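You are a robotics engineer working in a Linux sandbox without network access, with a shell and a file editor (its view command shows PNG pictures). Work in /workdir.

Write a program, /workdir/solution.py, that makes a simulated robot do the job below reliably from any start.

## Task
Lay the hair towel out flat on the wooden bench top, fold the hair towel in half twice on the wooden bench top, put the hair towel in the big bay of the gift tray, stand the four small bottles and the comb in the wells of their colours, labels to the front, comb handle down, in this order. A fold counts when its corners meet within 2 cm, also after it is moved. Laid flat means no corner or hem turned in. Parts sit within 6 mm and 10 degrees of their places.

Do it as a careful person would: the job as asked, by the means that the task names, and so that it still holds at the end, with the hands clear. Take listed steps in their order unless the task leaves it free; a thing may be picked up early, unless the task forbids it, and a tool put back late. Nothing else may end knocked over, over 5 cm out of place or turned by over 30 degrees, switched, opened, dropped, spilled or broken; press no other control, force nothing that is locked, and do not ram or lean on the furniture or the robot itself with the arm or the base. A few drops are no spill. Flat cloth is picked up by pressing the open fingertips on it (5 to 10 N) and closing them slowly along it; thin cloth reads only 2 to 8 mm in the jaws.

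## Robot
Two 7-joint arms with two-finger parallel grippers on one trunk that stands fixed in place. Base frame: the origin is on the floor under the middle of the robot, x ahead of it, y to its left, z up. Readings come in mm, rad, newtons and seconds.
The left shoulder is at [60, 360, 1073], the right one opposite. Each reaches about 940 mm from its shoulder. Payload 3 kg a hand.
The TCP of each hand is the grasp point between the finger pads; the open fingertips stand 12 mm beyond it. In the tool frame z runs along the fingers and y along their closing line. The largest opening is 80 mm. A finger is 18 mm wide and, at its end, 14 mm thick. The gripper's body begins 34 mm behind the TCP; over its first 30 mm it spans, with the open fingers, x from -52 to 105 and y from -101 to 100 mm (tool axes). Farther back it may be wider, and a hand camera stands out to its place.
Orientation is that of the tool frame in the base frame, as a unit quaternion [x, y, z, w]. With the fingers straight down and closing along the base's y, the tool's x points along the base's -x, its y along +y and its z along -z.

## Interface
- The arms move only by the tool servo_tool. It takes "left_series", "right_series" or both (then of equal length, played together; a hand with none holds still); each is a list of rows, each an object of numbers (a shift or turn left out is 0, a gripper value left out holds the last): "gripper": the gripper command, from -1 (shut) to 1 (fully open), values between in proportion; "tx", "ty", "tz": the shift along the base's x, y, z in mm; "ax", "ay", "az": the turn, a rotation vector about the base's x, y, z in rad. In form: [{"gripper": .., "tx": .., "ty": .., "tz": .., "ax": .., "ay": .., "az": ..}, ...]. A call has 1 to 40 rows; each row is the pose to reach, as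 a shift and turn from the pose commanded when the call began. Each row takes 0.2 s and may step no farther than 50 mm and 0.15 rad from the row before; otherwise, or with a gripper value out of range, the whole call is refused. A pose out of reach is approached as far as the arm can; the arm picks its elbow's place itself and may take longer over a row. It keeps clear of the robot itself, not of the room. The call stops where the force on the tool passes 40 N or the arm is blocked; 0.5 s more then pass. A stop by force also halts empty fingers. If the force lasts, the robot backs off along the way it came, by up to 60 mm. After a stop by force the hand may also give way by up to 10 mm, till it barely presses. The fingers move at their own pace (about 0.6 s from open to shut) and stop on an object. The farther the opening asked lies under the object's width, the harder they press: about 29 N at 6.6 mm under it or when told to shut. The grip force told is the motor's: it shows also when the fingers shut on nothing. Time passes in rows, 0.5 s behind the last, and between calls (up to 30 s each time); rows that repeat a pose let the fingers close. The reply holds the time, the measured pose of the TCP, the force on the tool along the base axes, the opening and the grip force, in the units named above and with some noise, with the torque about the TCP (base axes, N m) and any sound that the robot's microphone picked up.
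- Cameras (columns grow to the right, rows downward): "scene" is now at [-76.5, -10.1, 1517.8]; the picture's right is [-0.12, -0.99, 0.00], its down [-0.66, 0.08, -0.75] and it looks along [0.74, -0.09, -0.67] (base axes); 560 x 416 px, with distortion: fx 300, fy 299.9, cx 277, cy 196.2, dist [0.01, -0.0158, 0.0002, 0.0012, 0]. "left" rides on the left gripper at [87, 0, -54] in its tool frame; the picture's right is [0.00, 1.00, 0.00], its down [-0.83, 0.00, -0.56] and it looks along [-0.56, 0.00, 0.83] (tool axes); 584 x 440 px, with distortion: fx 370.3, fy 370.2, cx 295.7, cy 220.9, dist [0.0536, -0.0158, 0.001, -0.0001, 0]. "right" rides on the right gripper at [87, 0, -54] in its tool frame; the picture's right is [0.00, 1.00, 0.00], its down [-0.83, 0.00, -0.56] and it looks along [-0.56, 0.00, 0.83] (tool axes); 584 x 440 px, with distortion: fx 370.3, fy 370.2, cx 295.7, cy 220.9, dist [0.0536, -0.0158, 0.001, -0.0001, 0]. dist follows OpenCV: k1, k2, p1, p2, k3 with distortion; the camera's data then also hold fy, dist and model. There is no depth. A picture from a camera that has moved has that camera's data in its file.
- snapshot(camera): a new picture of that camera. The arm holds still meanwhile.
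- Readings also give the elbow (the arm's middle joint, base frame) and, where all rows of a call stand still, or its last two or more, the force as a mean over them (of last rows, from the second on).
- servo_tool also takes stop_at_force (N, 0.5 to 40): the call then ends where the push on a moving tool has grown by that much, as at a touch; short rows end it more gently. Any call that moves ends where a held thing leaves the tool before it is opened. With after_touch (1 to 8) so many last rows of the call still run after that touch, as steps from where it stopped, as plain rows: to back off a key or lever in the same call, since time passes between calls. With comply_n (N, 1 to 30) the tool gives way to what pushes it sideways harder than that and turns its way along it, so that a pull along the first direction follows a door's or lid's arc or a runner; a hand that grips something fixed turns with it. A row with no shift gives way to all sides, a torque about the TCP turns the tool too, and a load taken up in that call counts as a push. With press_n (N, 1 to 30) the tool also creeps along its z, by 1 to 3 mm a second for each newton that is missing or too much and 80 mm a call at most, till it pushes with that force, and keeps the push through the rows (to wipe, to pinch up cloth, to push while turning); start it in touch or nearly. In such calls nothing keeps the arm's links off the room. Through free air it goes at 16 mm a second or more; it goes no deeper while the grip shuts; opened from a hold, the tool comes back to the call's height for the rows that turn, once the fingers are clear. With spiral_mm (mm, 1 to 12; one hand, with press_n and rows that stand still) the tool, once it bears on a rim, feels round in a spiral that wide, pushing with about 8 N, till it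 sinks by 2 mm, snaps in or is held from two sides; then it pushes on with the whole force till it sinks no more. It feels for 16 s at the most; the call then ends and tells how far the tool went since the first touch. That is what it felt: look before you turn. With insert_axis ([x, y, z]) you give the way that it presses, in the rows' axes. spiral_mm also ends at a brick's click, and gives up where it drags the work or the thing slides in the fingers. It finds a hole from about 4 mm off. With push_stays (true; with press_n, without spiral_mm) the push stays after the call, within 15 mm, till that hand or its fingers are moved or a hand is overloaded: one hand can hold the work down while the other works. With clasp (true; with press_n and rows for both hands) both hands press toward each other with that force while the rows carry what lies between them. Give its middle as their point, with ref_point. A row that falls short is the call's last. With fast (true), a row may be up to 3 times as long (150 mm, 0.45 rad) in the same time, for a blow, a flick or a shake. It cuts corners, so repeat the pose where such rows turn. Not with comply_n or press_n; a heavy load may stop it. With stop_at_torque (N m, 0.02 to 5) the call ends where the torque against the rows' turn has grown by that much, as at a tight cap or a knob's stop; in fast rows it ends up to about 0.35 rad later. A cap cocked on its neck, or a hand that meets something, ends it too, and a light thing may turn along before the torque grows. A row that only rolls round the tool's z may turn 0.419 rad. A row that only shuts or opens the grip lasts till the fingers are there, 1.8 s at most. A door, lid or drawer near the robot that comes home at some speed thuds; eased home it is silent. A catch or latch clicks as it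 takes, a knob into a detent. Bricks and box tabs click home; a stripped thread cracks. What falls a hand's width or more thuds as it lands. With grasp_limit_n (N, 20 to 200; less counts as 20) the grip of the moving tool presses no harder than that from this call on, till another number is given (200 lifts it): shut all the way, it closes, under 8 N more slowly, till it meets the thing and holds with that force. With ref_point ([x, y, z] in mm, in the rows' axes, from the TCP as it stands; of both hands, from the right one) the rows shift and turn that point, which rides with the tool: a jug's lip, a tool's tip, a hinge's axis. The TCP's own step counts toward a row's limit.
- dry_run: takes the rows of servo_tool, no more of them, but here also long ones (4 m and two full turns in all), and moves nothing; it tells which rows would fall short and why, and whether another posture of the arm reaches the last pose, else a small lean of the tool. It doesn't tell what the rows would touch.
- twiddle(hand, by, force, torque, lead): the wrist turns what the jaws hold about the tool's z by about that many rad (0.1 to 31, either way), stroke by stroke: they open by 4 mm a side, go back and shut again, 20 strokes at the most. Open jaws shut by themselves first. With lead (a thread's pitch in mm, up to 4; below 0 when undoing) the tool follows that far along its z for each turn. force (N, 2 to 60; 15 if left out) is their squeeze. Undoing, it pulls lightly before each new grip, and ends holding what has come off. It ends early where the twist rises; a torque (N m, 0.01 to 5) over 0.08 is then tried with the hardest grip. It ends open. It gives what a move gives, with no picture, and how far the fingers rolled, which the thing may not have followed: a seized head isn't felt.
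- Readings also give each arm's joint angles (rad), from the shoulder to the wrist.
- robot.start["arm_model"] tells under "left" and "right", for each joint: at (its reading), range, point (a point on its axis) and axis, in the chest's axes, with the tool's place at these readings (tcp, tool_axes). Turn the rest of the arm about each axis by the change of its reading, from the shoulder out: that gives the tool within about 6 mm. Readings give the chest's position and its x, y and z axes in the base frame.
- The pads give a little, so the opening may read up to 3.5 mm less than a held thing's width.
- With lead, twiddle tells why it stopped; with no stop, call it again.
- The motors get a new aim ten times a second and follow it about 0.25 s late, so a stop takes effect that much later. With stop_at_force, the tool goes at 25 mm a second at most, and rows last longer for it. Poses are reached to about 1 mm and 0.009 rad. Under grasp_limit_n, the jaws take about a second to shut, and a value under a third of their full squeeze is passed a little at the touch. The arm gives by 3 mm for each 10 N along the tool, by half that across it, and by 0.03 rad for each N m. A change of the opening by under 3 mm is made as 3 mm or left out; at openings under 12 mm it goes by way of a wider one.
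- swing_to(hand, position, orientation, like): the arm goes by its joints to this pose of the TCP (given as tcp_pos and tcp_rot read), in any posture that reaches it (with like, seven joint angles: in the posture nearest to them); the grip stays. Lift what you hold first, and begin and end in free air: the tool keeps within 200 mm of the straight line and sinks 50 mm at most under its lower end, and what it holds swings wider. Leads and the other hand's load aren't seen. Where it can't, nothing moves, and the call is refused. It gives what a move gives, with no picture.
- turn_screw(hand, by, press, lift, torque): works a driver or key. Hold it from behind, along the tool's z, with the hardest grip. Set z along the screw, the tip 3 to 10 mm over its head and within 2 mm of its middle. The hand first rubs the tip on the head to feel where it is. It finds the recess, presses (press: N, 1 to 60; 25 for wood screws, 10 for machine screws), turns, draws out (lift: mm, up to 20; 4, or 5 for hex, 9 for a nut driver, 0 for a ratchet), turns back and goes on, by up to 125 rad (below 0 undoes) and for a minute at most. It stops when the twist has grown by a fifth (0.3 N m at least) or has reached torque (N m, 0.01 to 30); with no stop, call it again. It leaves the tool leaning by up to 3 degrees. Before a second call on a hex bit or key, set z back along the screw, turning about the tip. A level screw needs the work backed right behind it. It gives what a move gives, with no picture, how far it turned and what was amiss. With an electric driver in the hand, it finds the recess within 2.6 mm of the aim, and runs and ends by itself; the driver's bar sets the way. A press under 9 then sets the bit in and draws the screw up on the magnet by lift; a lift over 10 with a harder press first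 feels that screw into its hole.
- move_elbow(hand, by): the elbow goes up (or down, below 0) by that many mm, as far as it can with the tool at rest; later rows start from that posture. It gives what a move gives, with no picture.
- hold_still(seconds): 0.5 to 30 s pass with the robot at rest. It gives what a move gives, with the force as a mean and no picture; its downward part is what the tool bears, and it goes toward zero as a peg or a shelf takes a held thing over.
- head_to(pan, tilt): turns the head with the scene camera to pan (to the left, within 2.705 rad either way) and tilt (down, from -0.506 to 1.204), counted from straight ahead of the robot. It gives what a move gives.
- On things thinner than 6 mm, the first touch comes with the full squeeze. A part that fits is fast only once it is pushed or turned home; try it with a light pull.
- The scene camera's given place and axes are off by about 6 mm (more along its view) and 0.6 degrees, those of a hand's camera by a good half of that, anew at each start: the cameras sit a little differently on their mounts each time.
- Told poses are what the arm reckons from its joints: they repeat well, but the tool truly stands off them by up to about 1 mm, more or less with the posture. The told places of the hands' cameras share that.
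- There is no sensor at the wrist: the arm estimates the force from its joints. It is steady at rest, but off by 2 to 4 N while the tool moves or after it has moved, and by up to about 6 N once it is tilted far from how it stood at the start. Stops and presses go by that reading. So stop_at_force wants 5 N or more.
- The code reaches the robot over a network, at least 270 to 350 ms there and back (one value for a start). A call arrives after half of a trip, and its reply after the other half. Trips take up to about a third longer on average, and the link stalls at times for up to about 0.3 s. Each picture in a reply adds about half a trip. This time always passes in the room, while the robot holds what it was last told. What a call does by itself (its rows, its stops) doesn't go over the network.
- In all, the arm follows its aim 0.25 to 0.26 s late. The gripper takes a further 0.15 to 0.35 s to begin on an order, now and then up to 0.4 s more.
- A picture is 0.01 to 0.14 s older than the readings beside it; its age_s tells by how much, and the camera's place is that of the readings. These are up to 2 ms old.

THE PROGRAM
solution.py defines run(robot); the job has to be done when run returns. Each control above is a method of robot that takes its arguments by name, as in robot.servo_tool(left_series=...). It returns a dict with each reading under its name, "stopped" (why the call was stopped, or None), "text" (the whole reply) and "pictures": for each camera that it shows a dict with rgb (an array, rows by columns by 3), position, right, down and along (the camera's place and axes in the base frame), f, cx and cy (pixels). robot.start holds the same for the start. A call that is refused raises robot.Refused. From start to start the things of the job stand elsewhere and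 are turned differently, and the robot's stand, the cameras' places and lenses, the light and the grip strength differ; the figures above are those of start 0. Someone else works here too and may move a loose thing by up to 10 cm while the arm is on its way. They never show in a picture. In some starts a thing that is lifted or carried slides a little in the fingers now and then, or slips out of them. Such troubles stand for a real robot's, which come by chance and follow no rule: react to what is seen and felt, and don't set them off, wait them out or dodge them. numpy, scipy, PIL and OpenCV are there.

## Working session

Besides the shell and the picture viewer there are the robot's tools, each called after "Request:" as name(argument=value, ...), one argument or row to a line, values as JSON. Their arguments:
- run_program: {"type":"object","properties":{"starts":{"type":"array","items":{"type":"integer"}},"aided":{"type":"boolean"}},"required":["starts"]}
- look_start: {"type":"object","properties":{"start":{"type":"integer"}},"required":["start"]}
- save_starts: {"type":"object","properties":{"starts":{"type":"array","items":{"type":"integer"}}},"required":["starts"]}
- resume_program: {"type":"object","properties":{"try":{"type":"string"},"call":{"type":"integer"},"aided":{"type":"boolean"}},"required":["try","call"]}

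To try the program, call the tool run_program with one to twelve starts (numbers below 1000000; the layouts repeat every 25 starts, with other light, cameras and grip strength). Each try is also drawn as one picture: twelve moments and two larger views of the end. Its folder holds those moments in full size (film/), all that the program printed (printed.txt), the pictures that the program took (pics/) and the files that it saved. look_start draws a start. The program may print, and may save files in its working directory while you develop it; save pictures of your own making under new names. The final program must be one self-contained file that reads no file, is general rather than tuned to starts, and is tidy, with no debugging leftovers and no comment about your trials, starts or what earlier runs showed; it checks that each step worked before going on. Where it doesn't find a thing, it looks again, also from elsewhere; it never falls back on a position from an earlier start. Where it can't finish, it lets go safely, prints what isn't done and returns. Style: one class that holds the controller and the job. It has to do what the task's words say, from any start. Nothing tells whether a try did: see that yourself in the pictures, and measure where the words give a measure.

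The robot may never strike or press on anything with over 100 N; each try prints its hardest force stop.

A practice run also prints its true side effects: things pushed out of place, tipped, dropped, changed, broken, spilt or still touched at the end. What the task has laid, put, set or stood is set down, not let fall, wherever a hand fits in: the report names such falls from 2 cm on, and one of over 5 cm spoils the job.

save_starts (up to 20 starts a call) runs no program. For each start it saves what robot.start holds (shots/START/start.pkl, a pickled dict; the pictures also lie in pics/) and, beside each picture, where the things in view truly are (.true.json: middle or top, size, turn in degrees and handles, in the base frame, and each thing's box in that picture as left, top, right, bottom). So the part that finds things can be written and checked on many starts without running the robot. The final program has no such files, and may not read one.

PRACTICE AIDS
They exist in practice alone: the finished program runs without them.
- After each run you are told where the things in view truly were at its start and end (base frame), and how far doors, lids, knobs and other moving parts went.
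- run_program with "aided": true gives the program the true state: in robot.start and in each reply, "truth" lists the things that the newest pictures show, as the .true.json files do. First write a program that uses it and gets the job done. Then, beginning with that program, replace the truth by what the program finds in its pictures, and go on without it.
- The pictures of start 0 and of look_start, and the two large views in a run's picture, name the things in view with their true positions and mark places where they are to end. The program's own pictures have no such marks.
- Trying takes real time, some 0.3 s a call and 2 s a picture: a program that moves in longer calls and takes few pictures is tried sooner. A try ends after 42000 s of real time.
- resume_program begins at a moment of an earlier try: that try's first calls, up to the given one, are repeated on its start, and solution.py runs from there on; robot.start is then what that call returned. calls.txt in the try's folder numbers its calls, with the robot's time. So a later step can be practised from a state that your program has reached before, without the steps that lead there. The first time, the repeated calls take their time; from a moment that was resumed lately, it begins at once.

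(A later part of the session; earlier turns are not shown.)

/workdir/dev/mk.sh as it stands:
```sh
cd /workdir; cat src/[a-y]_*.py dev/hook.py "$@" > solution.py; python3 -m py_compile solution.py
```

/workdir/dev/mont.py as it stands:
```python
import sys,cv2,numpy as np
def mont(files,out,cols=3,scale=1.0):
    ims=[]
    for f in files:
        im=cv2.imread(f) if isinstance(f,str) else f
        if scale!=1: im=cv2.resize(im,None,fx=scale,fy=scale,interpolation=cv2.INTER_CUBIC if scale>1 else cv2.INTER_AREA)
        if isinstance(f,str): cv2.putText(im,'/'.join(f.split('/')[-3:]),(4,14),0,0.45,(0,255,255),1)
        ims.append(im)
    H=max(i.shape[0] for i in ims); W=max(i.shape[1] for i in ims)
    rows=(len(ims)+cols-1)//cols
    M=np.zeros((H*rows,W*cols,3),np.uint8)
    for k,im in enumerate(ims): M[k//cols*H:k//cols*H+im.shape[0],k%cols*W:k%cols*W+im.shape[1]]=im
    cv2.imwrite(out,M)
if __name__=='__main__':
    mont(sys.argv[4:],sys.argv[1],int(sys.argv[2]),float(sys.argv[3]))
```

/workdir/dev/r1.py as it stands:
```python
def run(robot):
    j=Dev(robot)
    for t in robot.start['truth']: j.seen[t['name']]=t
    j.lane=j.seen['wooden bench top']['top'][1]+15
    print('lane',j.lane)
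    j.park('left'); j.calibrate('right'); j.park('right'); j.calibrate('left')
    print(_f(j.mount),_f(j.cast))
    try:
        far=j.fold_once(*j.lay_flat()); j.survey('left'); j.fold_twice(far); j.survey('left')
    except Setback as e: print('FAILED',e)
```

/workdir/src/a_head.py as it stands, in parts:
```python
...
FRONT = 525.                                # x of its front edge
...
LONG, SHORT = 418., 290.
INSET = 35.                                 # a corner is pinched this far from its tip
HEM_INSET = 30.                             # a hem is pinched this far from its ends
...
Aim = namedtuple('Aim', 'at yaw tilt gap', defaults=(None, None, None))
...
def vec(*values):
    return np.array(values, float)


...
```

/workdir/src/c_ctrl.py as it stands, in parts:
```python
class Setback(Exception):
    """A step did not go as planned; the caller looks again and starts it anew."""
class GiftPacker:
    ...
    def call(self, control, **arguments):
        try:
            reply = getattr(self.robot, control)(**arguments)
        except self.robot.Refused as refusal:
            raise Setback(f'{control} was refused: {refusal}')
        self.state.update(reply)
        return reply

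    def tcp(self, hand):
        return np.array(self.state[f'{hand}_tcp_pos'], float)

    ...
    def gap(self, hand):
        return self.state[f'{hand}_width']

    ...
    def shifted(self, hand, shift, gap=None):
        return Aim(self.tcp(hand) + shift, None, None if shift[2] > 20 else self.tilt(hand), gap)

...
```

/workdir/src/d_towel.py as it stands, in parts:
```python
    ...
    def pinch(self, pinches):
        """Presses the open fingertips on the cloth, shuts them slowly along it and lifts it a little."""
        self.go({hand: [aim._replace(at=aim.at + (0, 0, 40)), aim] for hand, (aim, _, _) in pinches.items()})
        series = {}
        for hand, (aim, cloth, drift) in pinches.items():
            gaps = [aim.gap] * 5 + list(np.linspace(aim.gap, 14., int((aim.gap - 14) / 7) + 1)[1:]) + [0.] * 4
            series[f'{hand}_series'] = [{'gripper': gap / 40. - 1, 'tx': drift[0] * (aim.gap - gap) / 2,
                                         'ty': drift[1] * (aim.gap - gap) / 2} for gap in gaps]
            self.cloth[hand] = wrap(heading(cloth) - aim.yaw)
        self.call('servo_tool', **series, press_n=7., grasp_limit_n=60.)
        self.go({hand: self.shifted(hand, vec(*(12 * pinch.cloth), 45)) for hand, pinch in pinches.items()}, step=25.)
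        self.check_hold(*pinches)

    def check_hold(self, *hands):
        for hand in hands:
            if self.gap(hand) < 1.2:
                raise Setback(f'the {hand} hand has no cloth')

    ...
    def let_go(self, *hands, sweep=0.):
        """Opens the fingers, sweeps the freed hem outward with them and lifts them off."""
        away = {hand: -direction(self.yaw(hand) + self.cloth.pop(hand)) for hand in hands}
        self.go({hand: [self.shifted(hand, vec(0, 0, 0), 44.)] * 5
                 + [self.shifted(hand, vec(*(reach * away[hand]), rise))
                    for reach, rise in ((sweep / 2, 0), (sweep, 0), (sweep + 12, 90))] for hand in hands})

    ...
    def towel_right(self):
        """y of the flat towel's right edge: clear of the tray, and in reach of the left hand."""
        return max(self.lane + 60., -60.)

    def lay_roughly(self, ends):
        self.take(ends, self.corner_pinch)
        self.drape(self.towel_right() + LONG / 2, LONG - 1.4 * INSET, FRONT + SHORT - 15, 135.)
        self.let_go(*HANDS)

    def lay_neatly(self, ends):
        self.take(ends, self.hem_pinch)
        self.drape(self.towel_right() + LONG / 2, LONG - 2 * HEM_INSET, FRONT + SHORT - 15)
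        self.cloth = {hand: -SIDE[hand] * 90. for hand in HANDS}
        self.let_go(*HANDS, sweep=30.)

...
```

```bash
cd /workdir; for s in 0 1 2 6; do echo == $s; grep -E "drape|let_go|_hem|stopped|flat_corners.*\[|Lay|FAIL" runs/024_start$s/log.txt | grep -v "None | w [78][0-9].. [78][0-9].. | $" | cut -c1-190; done
```

```text
== 0
#19 t53 let_go [left] -> None | w 44.2 80.1 | [[667, -30, 787], [630, 218, 786], [666, 380, 791], [607, 81, 785]] 0.28
#32 t96 let_go [left] -> None | w 43.4 80.1 | [[615, 176, 783], [654, -49, 783], [625, 155, 786], [618, 337, 783]] 0.41
#35 t103 top_hem [pic [<621,364 -56 a98 f1.1> <650,-51 61 a82 f1.4> <794,245 -170 a122 f8.8> <612,178 35 a91 f15.0> <629,146 0 a125 f22.7>]] -> {left:<621,364 -56 a98 f1.1> right:<650,-51 61
#45 t136 drape [149.00 369.00 800.00 135.00] -> None | w 3.9 4.2 | [[590, 260, 783], [817, -65, 800], [576, 46, 785], [802, 389, 789]] 0.53
#46 t139 let_go [left right] -> None | w 44.0 44.2 | [[590, 260, 783], [818, -72, 783], [576, 47, 786], [802, 389, 792]] 0.55
#67 t206 drape [55.00 438.75 790.00 90.00] -> None | w 4.8 4.5 | [[792, -202, 809], [580, 146, 783], [800, 316, 810], [579, -24, 783]] 0.56
#68 t209 let_go [left] -> None | w 43.7 4.5 | [[792, -202, 809], [579, 145, 784], [813, 318, 785], [579, -24, 783]] 0.58
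#70 t213 top_hem [pic [<579,143 -11 a89 f0.4> <578,-28 10 a94 f0.7> <812,311 -114 a53 f17.8>] <790,-207 89 a0 finf>] -> {left:<579,143 -11 a89 f0.4> right:<790,-207 89 a0 finf>} | w 79.8 4.5
   #77 stopped stopped in row 2 (left hand): the force on the tool changed by as much as was asked; the commanded pose now li
#79 t238 drape [149.00 369.00 800.00 135.00] -> None | w 3.4 4.5 | [[825, -24, 810], [822, 327, 807], [555, 360, 783], [563, -52, 783]] 0.78
#80 t241 let_go [left right] -> None | w 43.4 43.7 | [[835, -22, 800], [842, 324, 785], [554, 360, 783], [562, -52, 783]] 0.84
#83 t251 near_hem  -> {left:<554,356 -54 a92 f0.6> right:<562,-54 54 a93 f0.6>} | w 79.5 79.5 | 
#92 t273 drape [149.00 358.00 800.00] -> None | w 4.2 4.2 | [[541, -60, 784], [536, 359, 783], [789, 353, 795], [794, -51, 795]] 0.93
#93 t276 let_go [left right] -> !! the left hand fell short of [842. 328. 896.] | w 44.2 44.2 | [[541, -60, 784], [536, 359, 783], [829, 357, 794], [832, -53, 795]] 1.00
Laying the towel out: the left hand fell short of [842. 328. 896.].
#97 t286 top_hem [pic [<540,-60 48 a91 f0.2> <839,-56 135 a87 f0.4> <536,357 -47 a86 f0.5> <835,358 -131 a82 f0.6>]] -> {left:<536,357 -47 a86 f0.5> right:<540,-60 48 a91 f0.2>} | w 80.1 80.
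   #105 stopped stopped in row 3 (left hand): the force on the tool changed by as much as was asked; the commanded pose now li
#107 t313 drape [149.00 369.00 800.00 135.00] -> None | w 2.5 4.5 | [[815, -45, 814], [777, 342, 787], [550, 350, 783], [566, -65, 783]] 0.80
#108 t317 let_go [left right] -> None | w 44.2 43.7 | [[854, -38, 786], [840, 336, 784], [550, 350, 783], [566, -65, 783]] 0.92
#111 t327 near_hem  -> {left:<550,347 -52 a91 f0.6> right:<565,-66 53 a92 f0.4>} | w 80.1 79.5 | 
#120 t348 drape [149.00 358.00 800.00] -> None | w 5.9 5.6 | [[536, -58, 785], [534, 360, 783], [792, 358, 796], [793, -51, 794]] 0.92
#121 t351 let_go [left right] -> !! the left hand fell short of [843. 328. 896.] | w 44.0 43.7 | [[537, -58, 785], [534, 360, 783], [828, 359, 794], [828, -53, 795]] 0.99
Laying the towel out: the left hand fell short of [843. 328. 896.].
FAILED the towel could not be laid flat
== 1
#27 t76 drape [155.00 438.75 790.00 90.00] -> None | w 3.3 4.4 | [[800, -102, 807], [570, 235, 784], [779, 417, 783], [585, 76, 783]] 0.57
#28 t80 let_go [left] -> None | w 43.3 4.4 | [[801, -102, 807], [570, 235, 784], [790, 414, 795], [585, 75, 783]] 0.59
#30 t83 top_hem [pic [<568,236 -7 a91 f0.6> <583,77 10 a94 f0.7> <796,420 -101 a51 f19.5>] <790,-107 90 a0 finf>] -> {left:<568,236 -7 a91 f0.6> right:<790,-107 90 a0 finf>} | w 79.9 4.4 | 
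   #37 stopped stopped in row 4 (left hand): the force on the tool changed by as much as was asked; the commanded pose now li
#39 t112 drape [149.00 369.00 800.00 135.00] -> None | w 4.8 4.4 | [[828, -36, 810], [802, 340, 786], [551, 338, 783], [596, -74, 783]] 0.77
#40 t116 let_go [left right] -> None | w 44.0 43.7 | [[809, -39, 808], [842, 342, 786], [551, 338, 783], [596, -74, 783]] 0.90
#43 t126 near_hem  -> {left:<549,338 -47 a92 f0.4> right:<594,-70 56 a94 f0.5>} | w 79.9 79.5 | 
#52 t148 drape [149.00 358.00 800.00] -> None | w 4.1 5.5 | [[537, -60, 785], [535, 359, 784], [792, 355, 796], [793, -52, 793]] 0.92
#53 t151 let_go [left right] -> !! the left hand fell short of [842. 328. 896.] | w 44.0 44.4 | [[537, -60, 785], [535, 359, 784], [828, 357, 793], [830, -55, 794]] 1.00
Laying the towel out: the left hand fell short of [842. 328. 896.].
#57 t161 top_hem [pic [<536,-56 47 a90 f0.2> <533,360 -46 a88 f0.3> <832,361 -132 a86 f0.4> <834,-53 133 a83 f0.6>]] -> {left:<533,360 -46 a88 f0.3> right:<536,-56 47 a90 f0.2>} | w 79.9 79.
   #65 stopped stopped in row 4 (left hand): the force on the tool changed by as much as was asked; the commanded pose now li
#67 t191 drape [149.00 369.00 800.00 135.00] -> None | w 2.2 4.4 | [[820, -50, 802], [773, 344, 789], [547, 348, 783], [561, -69, 783]] 0.82
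#68 t194 let_go [left right] -> None | w 44.0 44.4 | [[849, -53, 784], [838, 341, 783], [547, 348, 783], [561, -69, 783]] 0.96
#71 t204 near_hem  -> {left:<545,348 -49 a91 f0.4> right:<560,-66 52 a89 f0.5>} | w 79.9 79.9 | 
#80 t226 drape [149.00 358.00 800.00] -> None | w 4.1 4.1 | [[536, -60, 785], [535, 359, 784], [791, 356, 797], [793, -52, 792]] 0.93
#81 t229 let_go [left right] -> !! the left hand fell short of [842. 328. 896.] | w 44.0 44.0 | [[536, -60, 785], [535, 359, 784], [829, 357, 793], [830, -55, 794]] 1.00
Laying the towel out: the left hand fell short of [842. 328. 896.].
#85 t238 top_hem [pic [<536,-56 47 a88 f0.1> <533,360 -46 a87 f0.3> <833,361 -133 a86 f0.3> <834,-53 133 a83 f0.5>]] -> {left:<533,360 -46 a87 f0.3> right:<536,-56 47 a88 f0.1>} | w 79.9 79.
   #93 stopped stopped in row 3 (left hand): the force on the tool changed by as much as was asked; the commanded pose now li
#95 t270 drape [149.00 369.00 800.00 135.00] -> None | w 3.0 4.4 | [[821, -47, 801], [789, 352, 788], [566, 358, 783], [579, -58, 783]] 0.78
#96 t274 let_go [left right] -> None | w 44.0 44.4 | [[800, -44, 783], [851, 345, 783], [565, 358, 783], [580, -58, 783]] 0.87
#99 t285 near_hem  -> {left:<563,359 -51 a91 f0.5> right:<578,-55 54 a89 f0.5>} | w 79.9 79.9 | 
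#108 t307 drape [149.00 358.00 800.00] -> None | w 5.5 5.5 | [[536, -60, 784], [534, 359, 784], [791, 357, 797], [793, -53, 792]] 0.92
#109 t310 let_go [left right] -> !! the left hand fell short of [842. 329. 896.] | w 44.4 44.4 | [[536, -60, 784], [534, 359, 784], [828, 358, 792], [830, -55, 793]] 1.00
Laying the towel out: the left hand fell short of [842. 329. 896.].
#113 t321 top_hem [pic [<535,-55 46 a90 f0.2> <834,-52 134 a84 f0.3> <831,362 -131 a86 f0.4> <532,361 -46 a87 f0.4>]] -> {left:<532,361 -46 a87 f0.4> right:<535,-55 46 a90 f0.2>} | w 79.9 79
   #121 stopped stopped in row 4 (left hand): the force on the tool changed by as much as was asked; the commanded pose now li
#123 t354 drape [149.00 369.00 800.00 135.00] -> None | w 2.2 4.4 | [[820, -57, 801], [773, 346, 796], [541, 343, 783], [579, -72, 783]] 0.80
#124 t357 let_go [left right] -> None | w 43.7 44.4 | [[785, -39, 790], [837, 346, 783], [541, 343, 783], [579, -72, 783]] 0.91
FAILED the towel could not be laid flat
== 2
#27 t67 drape [155.00 438.75 790.00 90.00] -> None | w 3.1 4.5 | [[797, -102, 813], [571, 233, 784], [784, 416, 783], [583, 74, 783]] 0.57
#28 t70 let_go [left] -> None | w 43.4 4.5 | [[797, -102, 813], [571, 232, 784], [788, 415, 789], [583, 73, 783]] 0.58
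#30 t74 top_hem [pic [<578,72 10 a94 f0.7> <565,231 -7 a93 f0.8> <786,412 -101 a53 f18.1>] <789,-108 89 a0 finf>] -> {left:<565,231 -7 a93 f0.8> right:<789,-108 89 a0 finf>} | w 79.4 4.5 | 
   #37 stopped stopped in row 4 (left hand): the force on the tool changed by as much as was asked; the commanded pose now li
#39 t103 drape [149.00 369.00 800.00 135.00] -> None | w 4.5 4.5 | [[825, -36, 814], [802, 339, 787], [555, 342, 783], [594, -72, 783]] 0.78
#40 t107 let_go [left right] -> None | w 43.8 43.8 | [[882, -29, 783], [846, 339, 785], [555, 342, 783], [595, -72, 783]] 0.92
#43 t117 near_hem  -> {left:<551,339 -49 a90 f0.3> right:<590,-72 55 a94 f0.7>} | w 79.8 79.4 | 
#52 t139 drape [149.00 358.00 800.00] -> None | w 3.8 4.2 | [[541, -63, 784], [535, 355, 784], [790, 352, 796], [794, -53, 794]] 0.92
#53 t142 let_go [left right] -> !! the left hand fell short of [842. 328. 897.] | w 44.1 44.4 | [[540, -63, 784], [534, 355, 784], [828, 355, 794], [833, -56, 794]] 0.99
Laying the towel out: the left hand fell short of [842. 328. 897.].
#57 t153 top_hem [pic [<537,-63 48 a90 f0.2> <828,354 -133 a87 f0.2> <832,-58 134 a83 f0.3> <530,353 -46 a87 f0.3>]] -> {left:<530,353 -46 a87 f0.3> right:<537,-63 48 a90 f0.2>} | w 80.1 80.
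   #65 stopped stopped in row 3 (left hand): the force on the tool changed by as much as was asked; the commanded pose now li
#67 t184 drape [149.00 369.00 800.00 135.00] -> None | w 3.8 4.2 | [[821, -34, 813], [813, 337, 808], [568, 357, 783], [578, -58, 783]] 0.76
#68 t188 let_go [left right] -> None | w 43.8 44.4 | [[838, -29, 807], [795, 341, 792], [568, 357, 783], [578, -58, 783]] 0.78
#71 t198 near_hem  -> {left:<563,355 -53 a90 f0.7> right:<574,-59 54 a88 f0.5>} | w 79.8 80.1 | 
#80 t221 drape [149.00 358.00 800.00] -> None | w 3.8 3.8 | [[536, -60, 783], [534, 359, 785], [792, 355, 795], [792, -54, 791]] 0.92
#81 t224 let_go [left right] -> !! the left hand fell short of [842. 328. 896.] | w 44.1 44.1 | [[536, -60, 783], [534, 359, 785], [829, 356, 794], [830, -56, 794]] 1.00
Laying the towel out: the left hand fell short of [842. 328. 896.].
#85 t234 top_hem [pic [<533,-59 47 a89 f0.1> <827,356 -132 a84 f0.3> <829,-58 132 a83 f0.4> <530,358 -47 a88 f0.6>]] -> {left:<530,358 -47 a88 f0.6> right:<533,-59 47 a89 f0.1>} | w 80.1 80.
   #93 stopped stopped in row 2 (left hand): the force on the tool changed by as much as was asked; the commanded pose now li
#95 t265 drape [149.00 369.00 800.00 135.00] -> None | w 3.8 4.5 | [[816, -41, 811], [815, 335, 811], [552, 343, 783], [601, -70, 783]] 0.75
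#96 t269 let_go [left right] -> None | w 43.8 44.4 | [[808, -35, 784], [841, 334, 787], [550, 342, 783], [605, -70, 783]] 0.84
#99 t279 near_hem  -> {left:<546,340 -47 a90 f0.4> right:<600,-70 61 a88 f0.6>} | w 79.8 80.1 | 
#108 t300 drape [149.00 358.00 800.00] -> None | w 5.6 3.8 | [[536, -60, 784], [534, 359, 784], [791, 355, 797], [792, -52, 792]] 0.92
#109 t303 let_go [left right] -> !! the left hand fell short of [842. 328. 896.] | w 43.8 44.1 | [[536, -60, 784], [534, 359, 784], [828, 356, 793], [829, -56, 794]] 1.00
Laying the towel out: the left hand fell short of [842. 328. 896.].
#113 t313 top_hem [pic [<532,-59 47 a89 f0.1> <829,-57 133 a85 f0.2> <530,357 -48 a88 f0.3> <827,355 -134 a86 f0.3>]] -> {left:<530,357 -48 a88 f0.3> right:<532,-59 47 a89 f0.1>} | w 79.8 80
   #121 stopped stopped in row 3 (left hand): the force on the tool changed by as much as was asked; the commanded pose now li
#123 t345 drape [149.00 369.00 800.00 135.00] -> None | w 3.8 4.5 | [[813, -46, 802], [812, 338, 809], [560, 350, 783], [583, -65, 783]] 0.77
#124 t348 let_go [left right] -> None | w 43.8 44.4 | [[803, -47, 791], [802, 344, 789], [560, 350, 783], [583, -65, 783]] 0.81
FAILED the towel could not be laid flat
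== 6
#27 t76 drape [155.00 438.75 790.00 90.00] -> None | w 7.8 8.2 | [[792, -107, 808], [578, 232, 785], [784, 418, 805], [633, 78, 783]] 0.53
#28 t79 let_go [left] -> None | w 43.9 8.2 | [[792, -107, 809], [578, 230, 785], [809, 409, 788], [633, 78, 783]] 0.57
#30 t83 top_hem [pic [<574,229 -7 a92 f0.7> <629,77 3 a90 f0.7> <806,409 -103 a80 f1.1>] <789,-108 90 a0 finf>] -> {left:<574,229 -7 a92 f0.7> right:<789,-108 90 a0 finf>} | w 79.9 8.2 | 
   #37 stopped stopped in row 2 (right hand): the force on the tool changed by as much as was asked; the commanded pose now l
#39 t108 drape [149.00 369.00 800.00 135.00] -> None | w 3.7 7.8 | [[827, -29, 808], [821, 325, 810], [552, 329, 783], [750, 197, 821]] 0.45
#40 t112 let_go [left right] -> None | w 43.9 43.9 | [[809, -47, 783], [845, 317, 783], [552, 329, 783], [846, 197, 784]] 0.57
   #59 stopped stopped in row 5 (right hand): the force on the tool changed by as much as was asked; the commanded pose now l
#61 t179 drape [155.00 438.75 790.00 90.00] -> None | w 4.1 4.4 | [[797, -101, 810], [569, 236, 786], [785, 412, 786], [570, 61, 792]] 0.58
#62 t182 let_go [left] -> None | w 43.9 4.4 | [[798, -101, 810], [569, 235, 786], [787, 409, 799], [571, 60, 792]] 0.58
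#64 t186 top_hem [pic [<567,234 -11 a91 f0.4> <569,58 14 a96 f1.1> <795,414 -109 a41 f25.2>] <789,-103 89 a0 finf>] -> {left:<795,414 -109 a41 f25.2> right:<569,58 14 a96 f1.1>} | w 79.9 4.4
#65 t190 let_go [right] -> None | w 79.9 44.5 | [[812, -101, 790], [569, 235, 787], [787, 409, 799], [571, 60, 792]] 0.59
#68 t196 top_hem [pic [<567,234 -12 a91 f0.6> <569,58 14 a95 f1.0> <811,-101 115 a52 f18.1> <795,414 -110 a45 f22.0>]] -> {left:<795,414 -110 a45 f22.0> right:<569,58 14 a95 f1.0>} | w 79.9 
   #76 stopped stopped in row 5 (left hand): the force on the tool changed by as much as was asked; the commanded pose now li
#78 t232 drape [149.00 369.00 800.00 135.00] -> None | w 5.1 2.0 | [[560, -72, 783], [565, 344, 785], [816, 336, 823], [819, -46, 805]] 0.80
#79 t235 let_go [left right] -> None | w 44.2 44.2 | [[555, -71, 783], [565, 344, 787], [849, 328, 784], [837, -62, 789]] 0.94
#82 t246 near_hem  -> {left:<563,342 -56 a90 f0.4> right:<553,-69 49 a94 f0.5>} | w 79.9 79.9 | 
#91 t270 drape [149.00 358.00 800.00] -> None | w 4.1 4.1 | [[792, -54, 792], [789, 350, 795], [535, 354, 783], [539, -62, 783]] 0.92
#92 t273 let_go [left right] -> !! the left hand fell short of [842. 328. 896.] | w 44.2 44.2 | [[834, -57, 791], [830, 355, 792], [535, 354, 783], [538, -62, 783]] 0.99
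Laying the towel out: the left hand fell short of [842. 328. 896.].
#96 t282 top_hem [pic [<830,354 -133 a86 f0.2> <537,-63 48 a87 f0.3> <835,-58 134 a84 f0.5> <531,353 -45 a90 f0.6>]] -> {left:<531,353 -45 a90 f0.6> right:<537,-63 48 a87 f0.3>} | w 79.9 79.
   #101 stopped stopped in row 10 (left hand): the held thing left the tool; the commanded pose is now the measured one
#106 t310 drape [149.00 369.00 800.00 135.00] -> None | w 13.3 13.3 | [[823, -61, 788], [820, 357, 789], [528, 356, 786], [532, -56, 787]] 0.98
#107 t314 let_go [left right] -> None | w 44.2 44.2 | [[823, -61, 788], [820, 357, 790], [528, 356, 786], [532, -56, 787]] 0.98
#110 t324 top_hem [pic [<818,357 -130 a89 f0.2> <822,-61 132 a88 f0.3> <530,-58 47 a81 f0.6> <526,356 -46 a78 f1.8>]] -> {left:<526,356 -46 a78 f1.8> right:<530,-58 47 a81 f0.6>} | w 79.9 79
   #118 stopped stopped in row 2 (right hand): the force on the tool changed by as much as was asked; the commanded pose now l
#120 t355 drape [149.00 369.00 800.00 135.00] -> None | w 6.1 3.7 | [[573, -62, 783], [566, 350, 783], [813, 334, 807], [823, -26, 810]] 0.76
#121 t358 let_go [left right] -> None | w 43.9 43.5 | [[573, -62, 783], [565, 350, 783], [856, 322, 784], [817, -35, 805]] 0.85
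#124 t368 near_hem  -> {left:<563,348 -53 a91 f0.5> right:<570,-59 54 a94 f0.5>} | w 79.9 79.6 | 
#133 t392 drape [149.00 358.00 800.00] -> None | w 4.1 4.1 | [[792, -55, 792], [788, 350, 794], [533, 356, 783], [537, -62, 783]] 0.92
#134 t396 let_go [left right] -> !! the left hand fell short of [842. 328. 896.] | w 44.2 44.2 | [[835, -57, 789], [829, 356, 792], [533, 356, 783], [537, -62, 783]] 1.00
Laying the towel out: the left hand fell short of [842. 328. 896.].
FAILED the towel could not be laid flat
```

```bash
cd /workdir; grep -B1 -A1 "out of reach" runs/024_start0/log.txt | cut -c1-260 | head -20; grep -E "survey|pinch|drag_out" runs/024_start0/log.txt | head -14| cut -c1-200; ls runs/024_start0/pics/*.png | xargs -n1 basename | tr '\n' ' '
```

```text
#92 t273 drape [149.00 358.00 800.00] -> None | w 4.2 4.2 | [[541, -60, 784], [536, 359, 783], [789, 353, 795], [794, -51, 795]] 0.93
   #93 right hand out of reach, approached as far as the arm can: row 7 (row 7: the arm is stretched; short by 7.0 mm and 0.0 rad)
#93 t276 let_go [left right] -> !! the left hand fell short of [842. 328. 896.] | w 44.2 44.2 | [[541, -60, 784], [536, 359, 783], [829, 357, 794], [832, -53, 795]] 1.00
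--
#120 t348 drape [149.00 358.00 800.00] -> None | w 5.9 5.6 | [[536, -58, 785], [534, 360, 783], [792, 358, 796], [793, -51, 794]] 0.92
   #121 right hand out of reach, approached as far as the arm can: row 7 (row 7: the arm is stretched; short by 7.0 mm and 0.0 rad)
#121 t351 let_go [left right] -> !! the left hand fell short of [843. 328. 896.] | w 44.0 43.7 | [[537, -58, 785], [534, 360, 783], [828, 359, 794], [828, -53, 795]] 0.99
#9 t19 survey [left] -> [pic arr] | w 80.1 80.1 | [[811, -5, 783], [679, -41, 783], [643, 95, 783], [702, -101, 783]] 0.21
#14 t35 pinch  -> None | w 7.3 80.1 | [[811, -5, 783], [679, -41, 783], [642, 84, 832], [703, -103, 783]] 0.19
#16 t46 drag_out [left] -> None | w 6.2 80.1 | [[667, -30, 787], [630, 218, 786], [690, 379, 840], [607, 81, 785]] 0.28
#18 t49 survey [right] -> [pic arr] | w 6.2 80.1 | [[667, -30, 787], [629, 218, 786], [690, 380, 840], [607, 81, 785]] 0.28
#22 t61 survey [left] -> [pic arr] | w 80.1 80.1 | [[667, -30, 787], [630, 218, 786], [666, 380, 791], [607, 81, 785]] 0.28
#27 t77 pinch  -> None | w 3.4 80.1 | [[671, -40, 787], [624, 206, 786], [669, 371, 790], [612, 63, 783]] 0.29
#29 t88 drag_out [left] -> None | w 3.4 80.1 | [[615, 176, 783], [654, -49, 783], [625, 155, 786], [622, 340, 783]] 0.38
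#31 t92 survey [right] -> [pic arr] | w 3.4 80.1 | [[615, 176, 783], [654, -49, 783], [625, 155, 786], [622, 340, 783]] 0.39
#35 t103 survey [left] -> [pic arr] | w 80.1 80.1 | [[615, 176, 783], [654, -49, 783], [625, 155, 786], [618, 337, 783]] 0.41
#41 t122 pinch  -> None | w 4.5 4.5 | [[615, 176, 783], [656, -38, 830], [625, 154, 786], [614, 350, 796]] 0.34
#49 t149 survey [left] -> [pic arr] | w 80.1 80.1 | [[590, 260, 783], [818, -72, 783], [576, 47, 786], [802, 389, 792]] 0.55
#54 t165 pinch  -> None | w 4.8 80.1 | [[583, 247, 783], [790, -89, 801], [587, 53, 841], [778, 392, 787]] 0.51
#56 t178 drag_out [left] -> None | w 4.8 80.1 | [[629, -119, 784], [607, 242, 784], [700, 377, 854], [611, 87, 783]] 0.45
#58 t182 survey [right] -> [pic arr] | w 4.8 80.1 | [[629, -119, 784], [607, 242, 784], [700, 377, 853], [611, 87, 783]] 0.45
000_left.png 000_right.png 000_scene.png 004_right.png 008_left.png 011_left.png 014_left.png 024_right.png 030_left.png 032_left.png 042_right.png 048_left.png 050_left.png 052_right.png 067_left.png 070_left.png 079_right.png 081_right.png 093_left.png 095_left.png 109_left.png 111_left.png 112_right.png 125_left.png 128_left.png 129_right.png 142_left.png 144_left.png 145_right.png 
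```

```bash
cd /workdir; p=runs/024_start0/pics; python3 dev/mont.py /tmp/a.png 3 0.85 $p/024_right.png $p/030_left.png $p/032_left.png $p/042_right.png $p/048_left.png $p/125_left.png; sed -n 93p runs/024_start0/calls.txt | cut -c1-900
```

```text
93 276.0 s servo_tool
```

View /tmp/a.png

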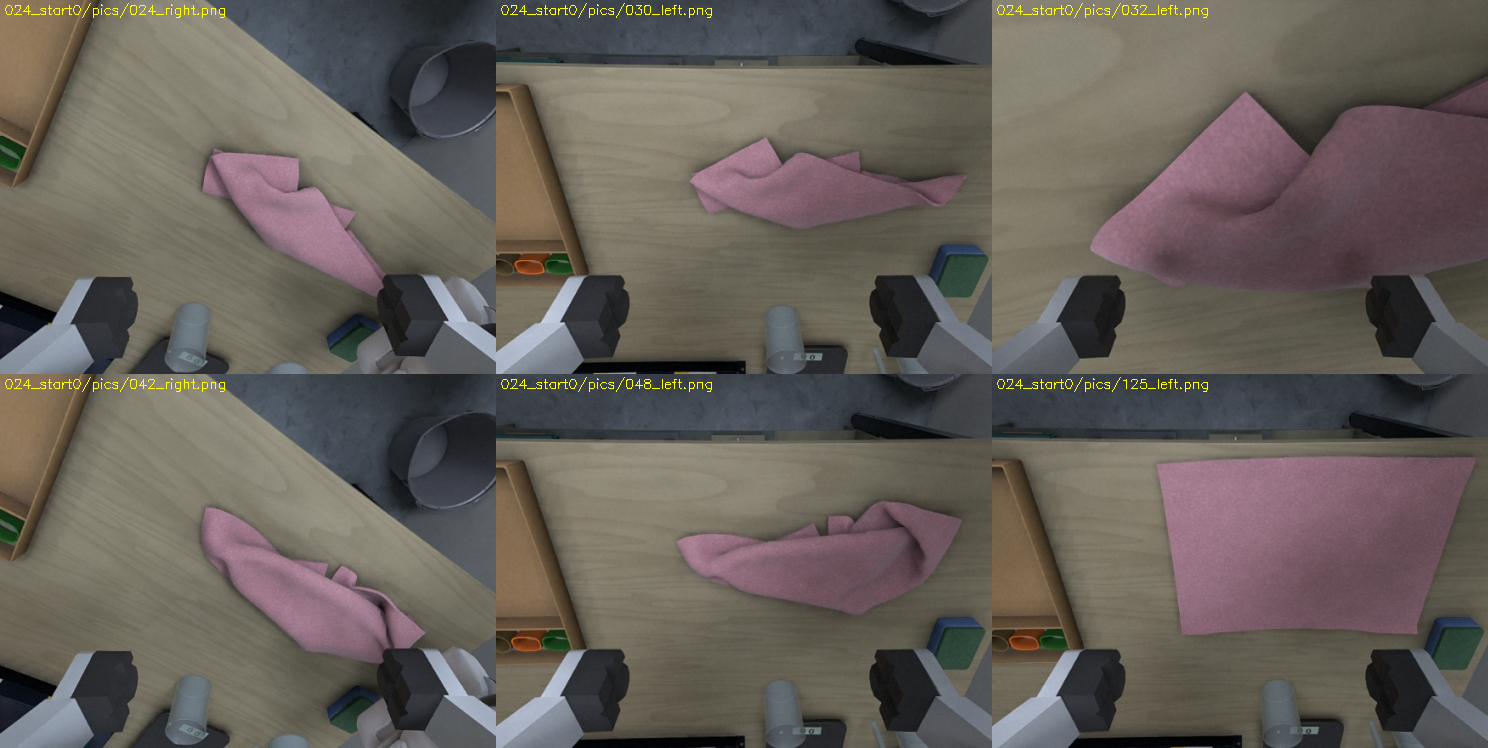

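```bash
cd /workdir; python3 - <<'E'
s=open('src/d_towel.py').read()
s=s.replace("""        self.call('servo_tool', **series, press_n=7., grasp_limit_n=60.)
""","""        if self.call('servo_tool', **series, press_n=7., grasp_limit_n=60.)['stopped']:
            self.call('servo_tool', **{key: [{'gripper': -1.}] * 4 for key in series}, press_n=7.)
""")
s=s.replace("""            if self.gap(hand) < 1.2:
                raise Setback(f'the {hand} hand has no cloth')""","""            if not 1.2 < self.gap(hand) < 12.5:
                raise Setback(f'the {hand} hand has no hold on the cloth')""")
s=s.replace("""                 + [self.shifted(hand, vec(*(reach * away[hand]), rise))
""","""                 + [Aim(self.tcp(hand) + vec(*(reach * away[hand]), rise))
""")
s=s.replace("max(self.lane + 60., -60.)","max(self.lane + 35., -60.)")
s=s.replace("LONG - 2 * HEM_INSET, FRONT + SHORT - 15)","LONG - 2 * HEM_INSET, FRONT + SHORT - 3)")
s=s.replace("LONG - 1.4 * INSET, FRONT + SHORT - 15, 135.)","LONG - 1.4 * INSET, FRONT + SHORT - 3, 135.)")
open('src/d_towel.py','w').write(s)
E
sh dev/mk.sh dev/r1.py
```

```text
(no output)
```

Request:
run_program(
  starts=[1,2,3,4],
  aided=true,
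)

```text
start 1: the program ran to its end; ended at 194 s after 72 calls; force stops 0; side effects: none; picture: runs/025_start1/film.png
truly, at the start (base frame, mm): hair towel middle [718.0, 123.0, 809.0], its own corners [[807.0, 200.0, 783.0], [705.0, 99.0, 784.0], [594.0, 165.0, 783.0], [751.0, 54.0, 784.0]], 20% lying open; wooden bench top top [770.0, -150.0, 780.0], turned -90.0 degrees; big bay of the gift tray top [667.0, -240.0, 784.0], turned -90.0 degrees; mini shampoo middle [754.0, -407.0, 833.0], turned 34.0 degrees; mini conditioner middle [628.0, -495.0, 841.0], turned -105.0 degrees; hair oil middle [564.0, -625.0, 821.0], turned 27.0 degrees; hair serum middle [568.0, -515.0, 833.0], turned -90.0 degrees; comb middle [568.0, -459.0, 855.0], turned -90.0 degrees; kit board middle [600.0, -455.0, 795.0], turned -90.0 degrees; gift tray middle [705.0, -240.0, 798.0], turned -90.0 degrees
truly, at the end (base frame, mm): hair towel middle [791.0, 148.0, 787.0], its own corners [[891.0, -49.0, 793.0], [864.0, 347.0, 787.0], [836.0, 362.0, 784.0], [879.0, -43.0, 785.0]], 53% lying open; wooden bench top top [770.0, -150.0, 780.0], turned -90.0 degrees; big bay of the gift tray top [667.0, -240.0, 784.0], turned -90.0 degrees; mini shampoo middle [754.0, -407.0, 833.0], turned 34.0 degrees; mini conditioner middle [628.0, -495.0, 841.0], turned -105.0 degrees; hair oil middle [564.0, -625.0, 821.0], turned 27.0 degrees; hair serum middle [568.0, -515.0, 833.0], turned -90.0 degrees; comb middle [568.0, -459.0, 855.0], turned -90.0 degrees; sponge middle [850.0, 520.0, 796.0]; lab beaker middle [995.0, 225.0, 827.0], turned -180.0 degrees; measuring jug middle [1045.0, 490.0, 852.0], turned -90.0 degrees; kit board middle [600.0, -455.0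, 795.0], turned -90.0 degrees; kitchen scale middle [1180.0, 285.0, 789.0], turned -90.0 degrees
truly, parts that move: kitchen scale tare button slides from 0 (shut) to 2 (open) mm: -0 at the start, -0 to -0 on the way, -0 at the end

start 2: the program ran to its end; ended at 202 s after 77 calls; force stops 0; side effects: none; picture: runs/025_start2/film.png
truly, at the start (base frame, mm): hair towel middle [710.0, 88.0, 809.0], its own corners [[823.0, 117.0, 783.0], [687.0, 71.0, 784.0], [616.0, 182.0, 784.0], [710.0, 5.0, 783.0]], 20% lying open; wooden bench top top [770.0, -150.0, 780.0], turned -90.0 degrees; big bay of the gift tray top [667.0, -240.0, 784.0], turned -90.0 degrees; mini shampoo middle [696.0, -483.0, 833.0], turned 106.0 degrees; mini conditioner middle [628.0, -495.0, 841.0], turned -105.0 degrees; hair oil middle [697.0, -386.0, 821.0], turned -82.0 degrees; hair serum middle [568.0, -515.0, 833.0], turned -90.0 degrees; comb middle [568.0, -459.0, 855.0], turned -90.0 degrees; kit board middle [600.0, -455.0, 795.0], turned -90.0 degrees; lab beaker middle [995.0, 225.0, 827.0], turned 180.0 degrees
truly, at the end (base frame, mm): hair towel middle [789.0, 149.0, 787.0], its own corners [[886.0, -50.0, 795.0], [854.0, 351.0, 795.0], [834.0, 364.0, 784.0], [883.0, -40.0, 789.0]], 51% lying open; wooden bench top top [770.0, -150.0, 780.0], turned -90.0 degrees; big bay of the gift tray top [667.0, -240.0, 784.0], turned -90.0 degrees; mini shampoo middle [696.0, -483.0, 833.0], turned 106.0 degrees; mini conditioner middle [628.0, -495.0, 841.0], turned -105.0 degrees; hair oil middle [697.0, -386.0, 821.0], turned -82.0 degrees; hair serum middle [568.0, -515.0, 833.0], turned -90.0 degrees; comb middle [568.0, -459.0, 855.0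], turned -90.0 degrees; sponge middle [850.0, 520.0, 796.0]; lab beaker middle [995.0, 225.0, 827.0], turned 180.0 degrees; measuring jug middle [1045.0, 490.0, 852.0], turned -90.0 degrees; kit board middle [600.0, -455.0, 795.0], turned -90.0 degrees; kitchen scale middle [1180.0, 285.0, 789.0], turned -90.0 degrees
truly, parts that move: flip lid turns from 0 (shut) to 165 (open) degrees: 0 at the start, 0 to 0 on the way, 0 at the end; kitchen scale tare button slides from 0 (shut) to 2 (open) mm: -0 at the start, -0 to -0 on the way, -0 at the end

start 3: the program ran to its end; ended at 145 s after 50 calls; force stops 0; side effects: hair towel is still touched; picture: runs/025_start3/film.png
truly, at the start (base frame, mm): hair towel middle [704.0, 199.0, 810.0], its own corners [[799.0, 265.0, 783.0], [688.0, 172.0, 784.0], [593.0, 249.0, 783.0], [826.0, 199.0, 788.0]], 19% lying open; wooden bench top top [770.0, -50.0, 780.0], turned -90.0 degrees; big bay of the gift tray top [667.0, -140.0, 784.0], turned -90.0 degrees; mini shampoo middle [725.0, -377.0, 833.0], turned 123.0 degrees; mini conditioner middle [628.0, -395.0, 841.0], turned -105.0 degrees; hair oil middle [562.0, -492.0, 821.0], turned -17.0 degrees; hair serum middle [568.0, -415.0, 833.0], turned -90.0 degrees; comb middle [568.0, -359.0, 855.0], turned -90.0 degrees; kit board middle [600.0, -355.0, 795.0], turned -90.0 degrees; gift tray middle [705.0, -140.0, 798.0], turned -90.0 degrees
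truly, at the end (base frame, mm): hair towel middle [721.0, 246.0, 800.0], its own corners [[821.0, 493.0, 785.0], [581.0, 172.0, 783.0], [734.0, 5.0, 903.0], [576.0, 351.0, 789.0]], 53% lying open; wooden bench top top [770.0, -50.0, 780.0], turned -90.0 degrees; big bay of the gift tray top [667.0, -140.0, 784.0], turned -90.0 degrees; mini shampoo middle [725.0, -377.0, 833.0], turned 123.0 degrees; mini conditioner middle [628.0, -395.0, 841.0], turned -105.0 degrees; hair oil middle [562.0, -492.0, 821.0], turned -17.0 degrees; hair serum middle [568.0, -415.0, 833.0], turned -90.0 degrees; comb middle [568.0, -359.0, 855.0], turned -90.0 degrees; gift tray middle [705.0, -140.0, 798.0], turned -90.0 degrees; lab beaker middle [995.0, 325.0, 827.0], turned 180.0 degrees; kit board middle [600.0, -355.0, 795.0], turned -90.0 degrees
truly, parts that move: flip lid turns from 0 (shut) to 165 (open) degrees: 0 at the start, 0 to 0 on the way, 0 at the end; kitchen scale tare button slides from 0 (shut) to 2 (open) mm: -0 at the start, -0 to -0 on the way, -0 at the end

start 4: the program ran to its end; ended at 199 s after 72 calls; force stops 0; side effects: none; picture: runs/025_start4/film.png
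truly, at the start (base frame, mm): hair towel middle [684.0, 83.0, 808.0], its own corners [[792.0, 114.0, 783.0], [657.0, 66.0, 785.0], [588.0, 181.0, 784.0], [809.0, 26.0, 797.0]], 20% lying open; wooden bench top top [770.0, -150.0, 780.0], turned -90.0 degrees; big bay of the gift tray top [667.0, -240.0, 784.0], turned -90.0 degrees; mini shampoo middle [574.0, -400.0, 841.0], turned -165.0 degrees; mini conditioner middle [623.0, -489.0, 841.0], turned -103.0 degrees; hair oil middle [757.0, -491.0, 821.0], turned 128.0 degrees; hair serum middle [564.0, -511.0, 833.0], turned -88.0 degrees; comb middle [562.0, -454.0, 855.0], turned -88.0 degrees
truly, at the end (base frame, mm): hair towel middle [790.0, 148.0, 787.0], its own corners [[889.0, -49.0, 794.0], [855.0, 349.0, 795.0], [834.0, 362.0, 784.0], [886.0, -40.0, 789.0]], 51% lying open; wooden bench top top [770.0, -150.0, 780.0], turned -90.0 degrees; big bay of the gift tray top [667.0, -240.0, 784.0], turned -90.0 degrees; mini shampoo middle [574.0, -400.0, 841.0], turned -165.0 degrees; mini conditioner middle [623.0, -489.0, 841.0], turned -103.0 degrees; hair oil middle [757.0, -491.0, 821.0], turned 128.0 degrees; hair serum middle [564.0, -511.0, 833.0], turned -88.0 degrees; comb middle [562.0, -454.0, 855.0], turned -88.0 degrees; sponge middle [850.0, 520.0, 796.0]; lab beaker middle [995.0, 225.0, 827.0], turned 180.0 degrees; measuring jug middle [1045.0, 490.0, 852.0], turned -90.0 degrees; kit board middle [594.0, -450.0, 795.0], turned -88.0 degrees; kitchen scale middle [1180.0, 285.0, 789.0], turned -90.0 degrees
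truly, parts that move: flip lid turns from 0 (shut) to 165 (open) degrees: 0 at the start, 0 to 0 on the way, 0 at the end; kitchen scale tare button slides from 0 (shut) to 2 (open) mm: -0 at the start, -0 to -0 on the way, -0 at the end
```

```bash
cd /workdir; tail -n 19 runs/025_start1/log.txt | cut -c1-220; echo; tail -n 12 runs/025_start3/log.txt | cut -c1-220
```

```text
#45 t127 close_up [left <565,345 -48 a91 f0.3>] -> <567,344 -47 a91 f1.7> | w 79.9 79.9 | 
#46 t127 close_up [right <611,-64 57 a93 f0.4>] -> <613,-71 56 a92 f1.7> | w 79.9 79.9 | 
#49 t135 pinch  -> None | w 4.1 4.1 | [[824, -45, 814], [856, 344, 787], [606, 338, 827], [653, -56, 827]] 0.75
#52 t145 drape [149.00 358.00 812.00] -> None | w 4.1 4.1 | [[549, -59, 783], [547, 359, 783], [802, 353, 796], [804, -50, 791]] 0.92
#53 t148 let_go [left right] -> None | w 44.0 44.0 | [[562, -64, 783], [546, 355, 783], [841, 357, 793], [854, -51, 795]] 1.00
#56 t157 survey [left] -> [pic arr] | w 79.9 79.9 | [[562, -64, 783], [546, 355, 783], [841, 357, 793], [854, -51, 795]] 1.00
#56 t157 flat_corners  -> [{left:<543,355 -42 a87 f0.3> right:<561,-60 49 a91 f0.3>} {left:<845,362 -131 a85 f0.3> right:<859,-50 136 a83 f0.4>}] | w 79.9 79.9 | 
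#58 t162 close_up [left <845,362 -131 a85 f0.3>] -> <843,356 -136 a92 f0.8> | w 79.9 79.9 | 
#59 t162 close_up [right <859,-50 136 a83 f0.4>] -> <859,-53 141 a91 f1.2> | w 79.9 79.9 | 
#61 t166 close_up [left <543,355 -42 a87 f0.3>] -> <545,354 -42 a88 f1.6> | w 79.9 79.9 | 
#62 t166 close_up [right <561,-60 49 a91 f0.3>] -> <563,-67 49 a90 f2.4> | w 79.9 79.9 | 
#65 t174 pinch  -> None | w 4.1 5.2 | [[607, -54, 833], [584, 347, 825], [837, 361, 792], [851, -53, 795]] 0.86
#66 t178 turn_over  -> None | w 4.1 5.2 | [[816, -58, 804], [792, 340, 797], [835, 361, 791], [850, -53, 795]] 0.46
#67 t181 let_go [left right] -> None | w 44.0 44.0 | [[891, -49, 793], [864, 347, 788], [836, 362, 784], [879, -43, 784]] 0.53
#67 t181 fold_once  -> {left:<843,356 -136 a92 f0.8> right:<859,-53 141 a91 f1.2>} | w 44.0 44.0 | [[891, -49, 793], [864, 347, 788], [836, 362, 784], [879, -43, 784]] 0.53
#69 t185 survey [left] -> [pic arr] | w 79.9 44.0 | [[891, -49, 793], [864, 347, 787], [836, 362, 784], [879, -43, 785]] 0.53
#72 t194 close_up [left <843,356 -136 a92 f0.8>] -> !! the corner is not where it was | w 79.9 79.9 | 
#72 t194 fold_twice  -> !! the corner is not where it was | w 79.9 79.9 | [[891, -49, 793], [864, 347, 787], [836, 362, 784], [879, -43, 785]] 0.53
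FAILED the corner is not where it was

#36 t109 pinch  -> None | w 6.1 4.7 | [[702, 576, 845], [642, 302, 783], [617, 94, 845], [669, 427, 783]] 0.53
#40 t121 drape [255.00 438.75 790.00 90.00] -> None | w 6.3 4.7 | [[803, 515, 801], [587, 173, 783], [784, -2, 810], [612, 361, 794]] 0.53
#41 t124 let_go [left] -> None | w 44.3 4.7 | [[826, 513, 783], [587, 173, 783], [783, -2, 809], [611, 360, 793]] 0.56
#43 t128 survey [left] -> [pic arr] | w 79.9 4.7 | [[826, 513, 783], [587, 173, 783], [783, -2, 809], [611, 360, 793]] 0.56
#43 t128 top_hem [pic [<582,173 11 a92 f0.6> <607,362 -19 a98 f1.2> <820,510 -100 a61 f14.4> <835,500 -134 a66 f19.5>] <789,-7 90 a0 finf>] -> {left:<607,362 -19 a98 f1.2> right:<789,-7 90 a0 finf>} | w 79.9 4.7 | 
#45 t131 close_up [left <607,362 -19 a98 f1.2>] -> <609,361 -18 a97 f2.0> | w 79.9 4.7 | 
#48 t140 pinch  -> None | w 3.6 4.7 | [[822, 515, 783], [591, 177, 783], [783, -2, 809], [621, 354, 829]] 0.54
   #49 stopped stopped in row 5 (left hand): the held thing left the tool; the commanded pose is now the measured one
#49 t142 drape [209.00 369.00 812.00 135.00] -> !! stopped in row 5 (left hand): the held thing left the tool;  | w 0.0 4.7 | [[821, 493, 785], [581, 172, 783], [734, 5, 903], [576, 351, 789]] 0.53
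Laying the towel out: stopped in row 5 (left hand): the held thing left the tool; the commanded pose is now the measured one.
#50 t144 drag_out [right] -> !! the right hand cannot reach [ 610.  515. 1300.] | w 79.9 4.7 | [[821, 493, 785], [581, 172, 783], [734, 5, 902], [576, 351, 789]] 0.53
FAILED the right hand cannot reach [ 610.  515. 1300.]
```

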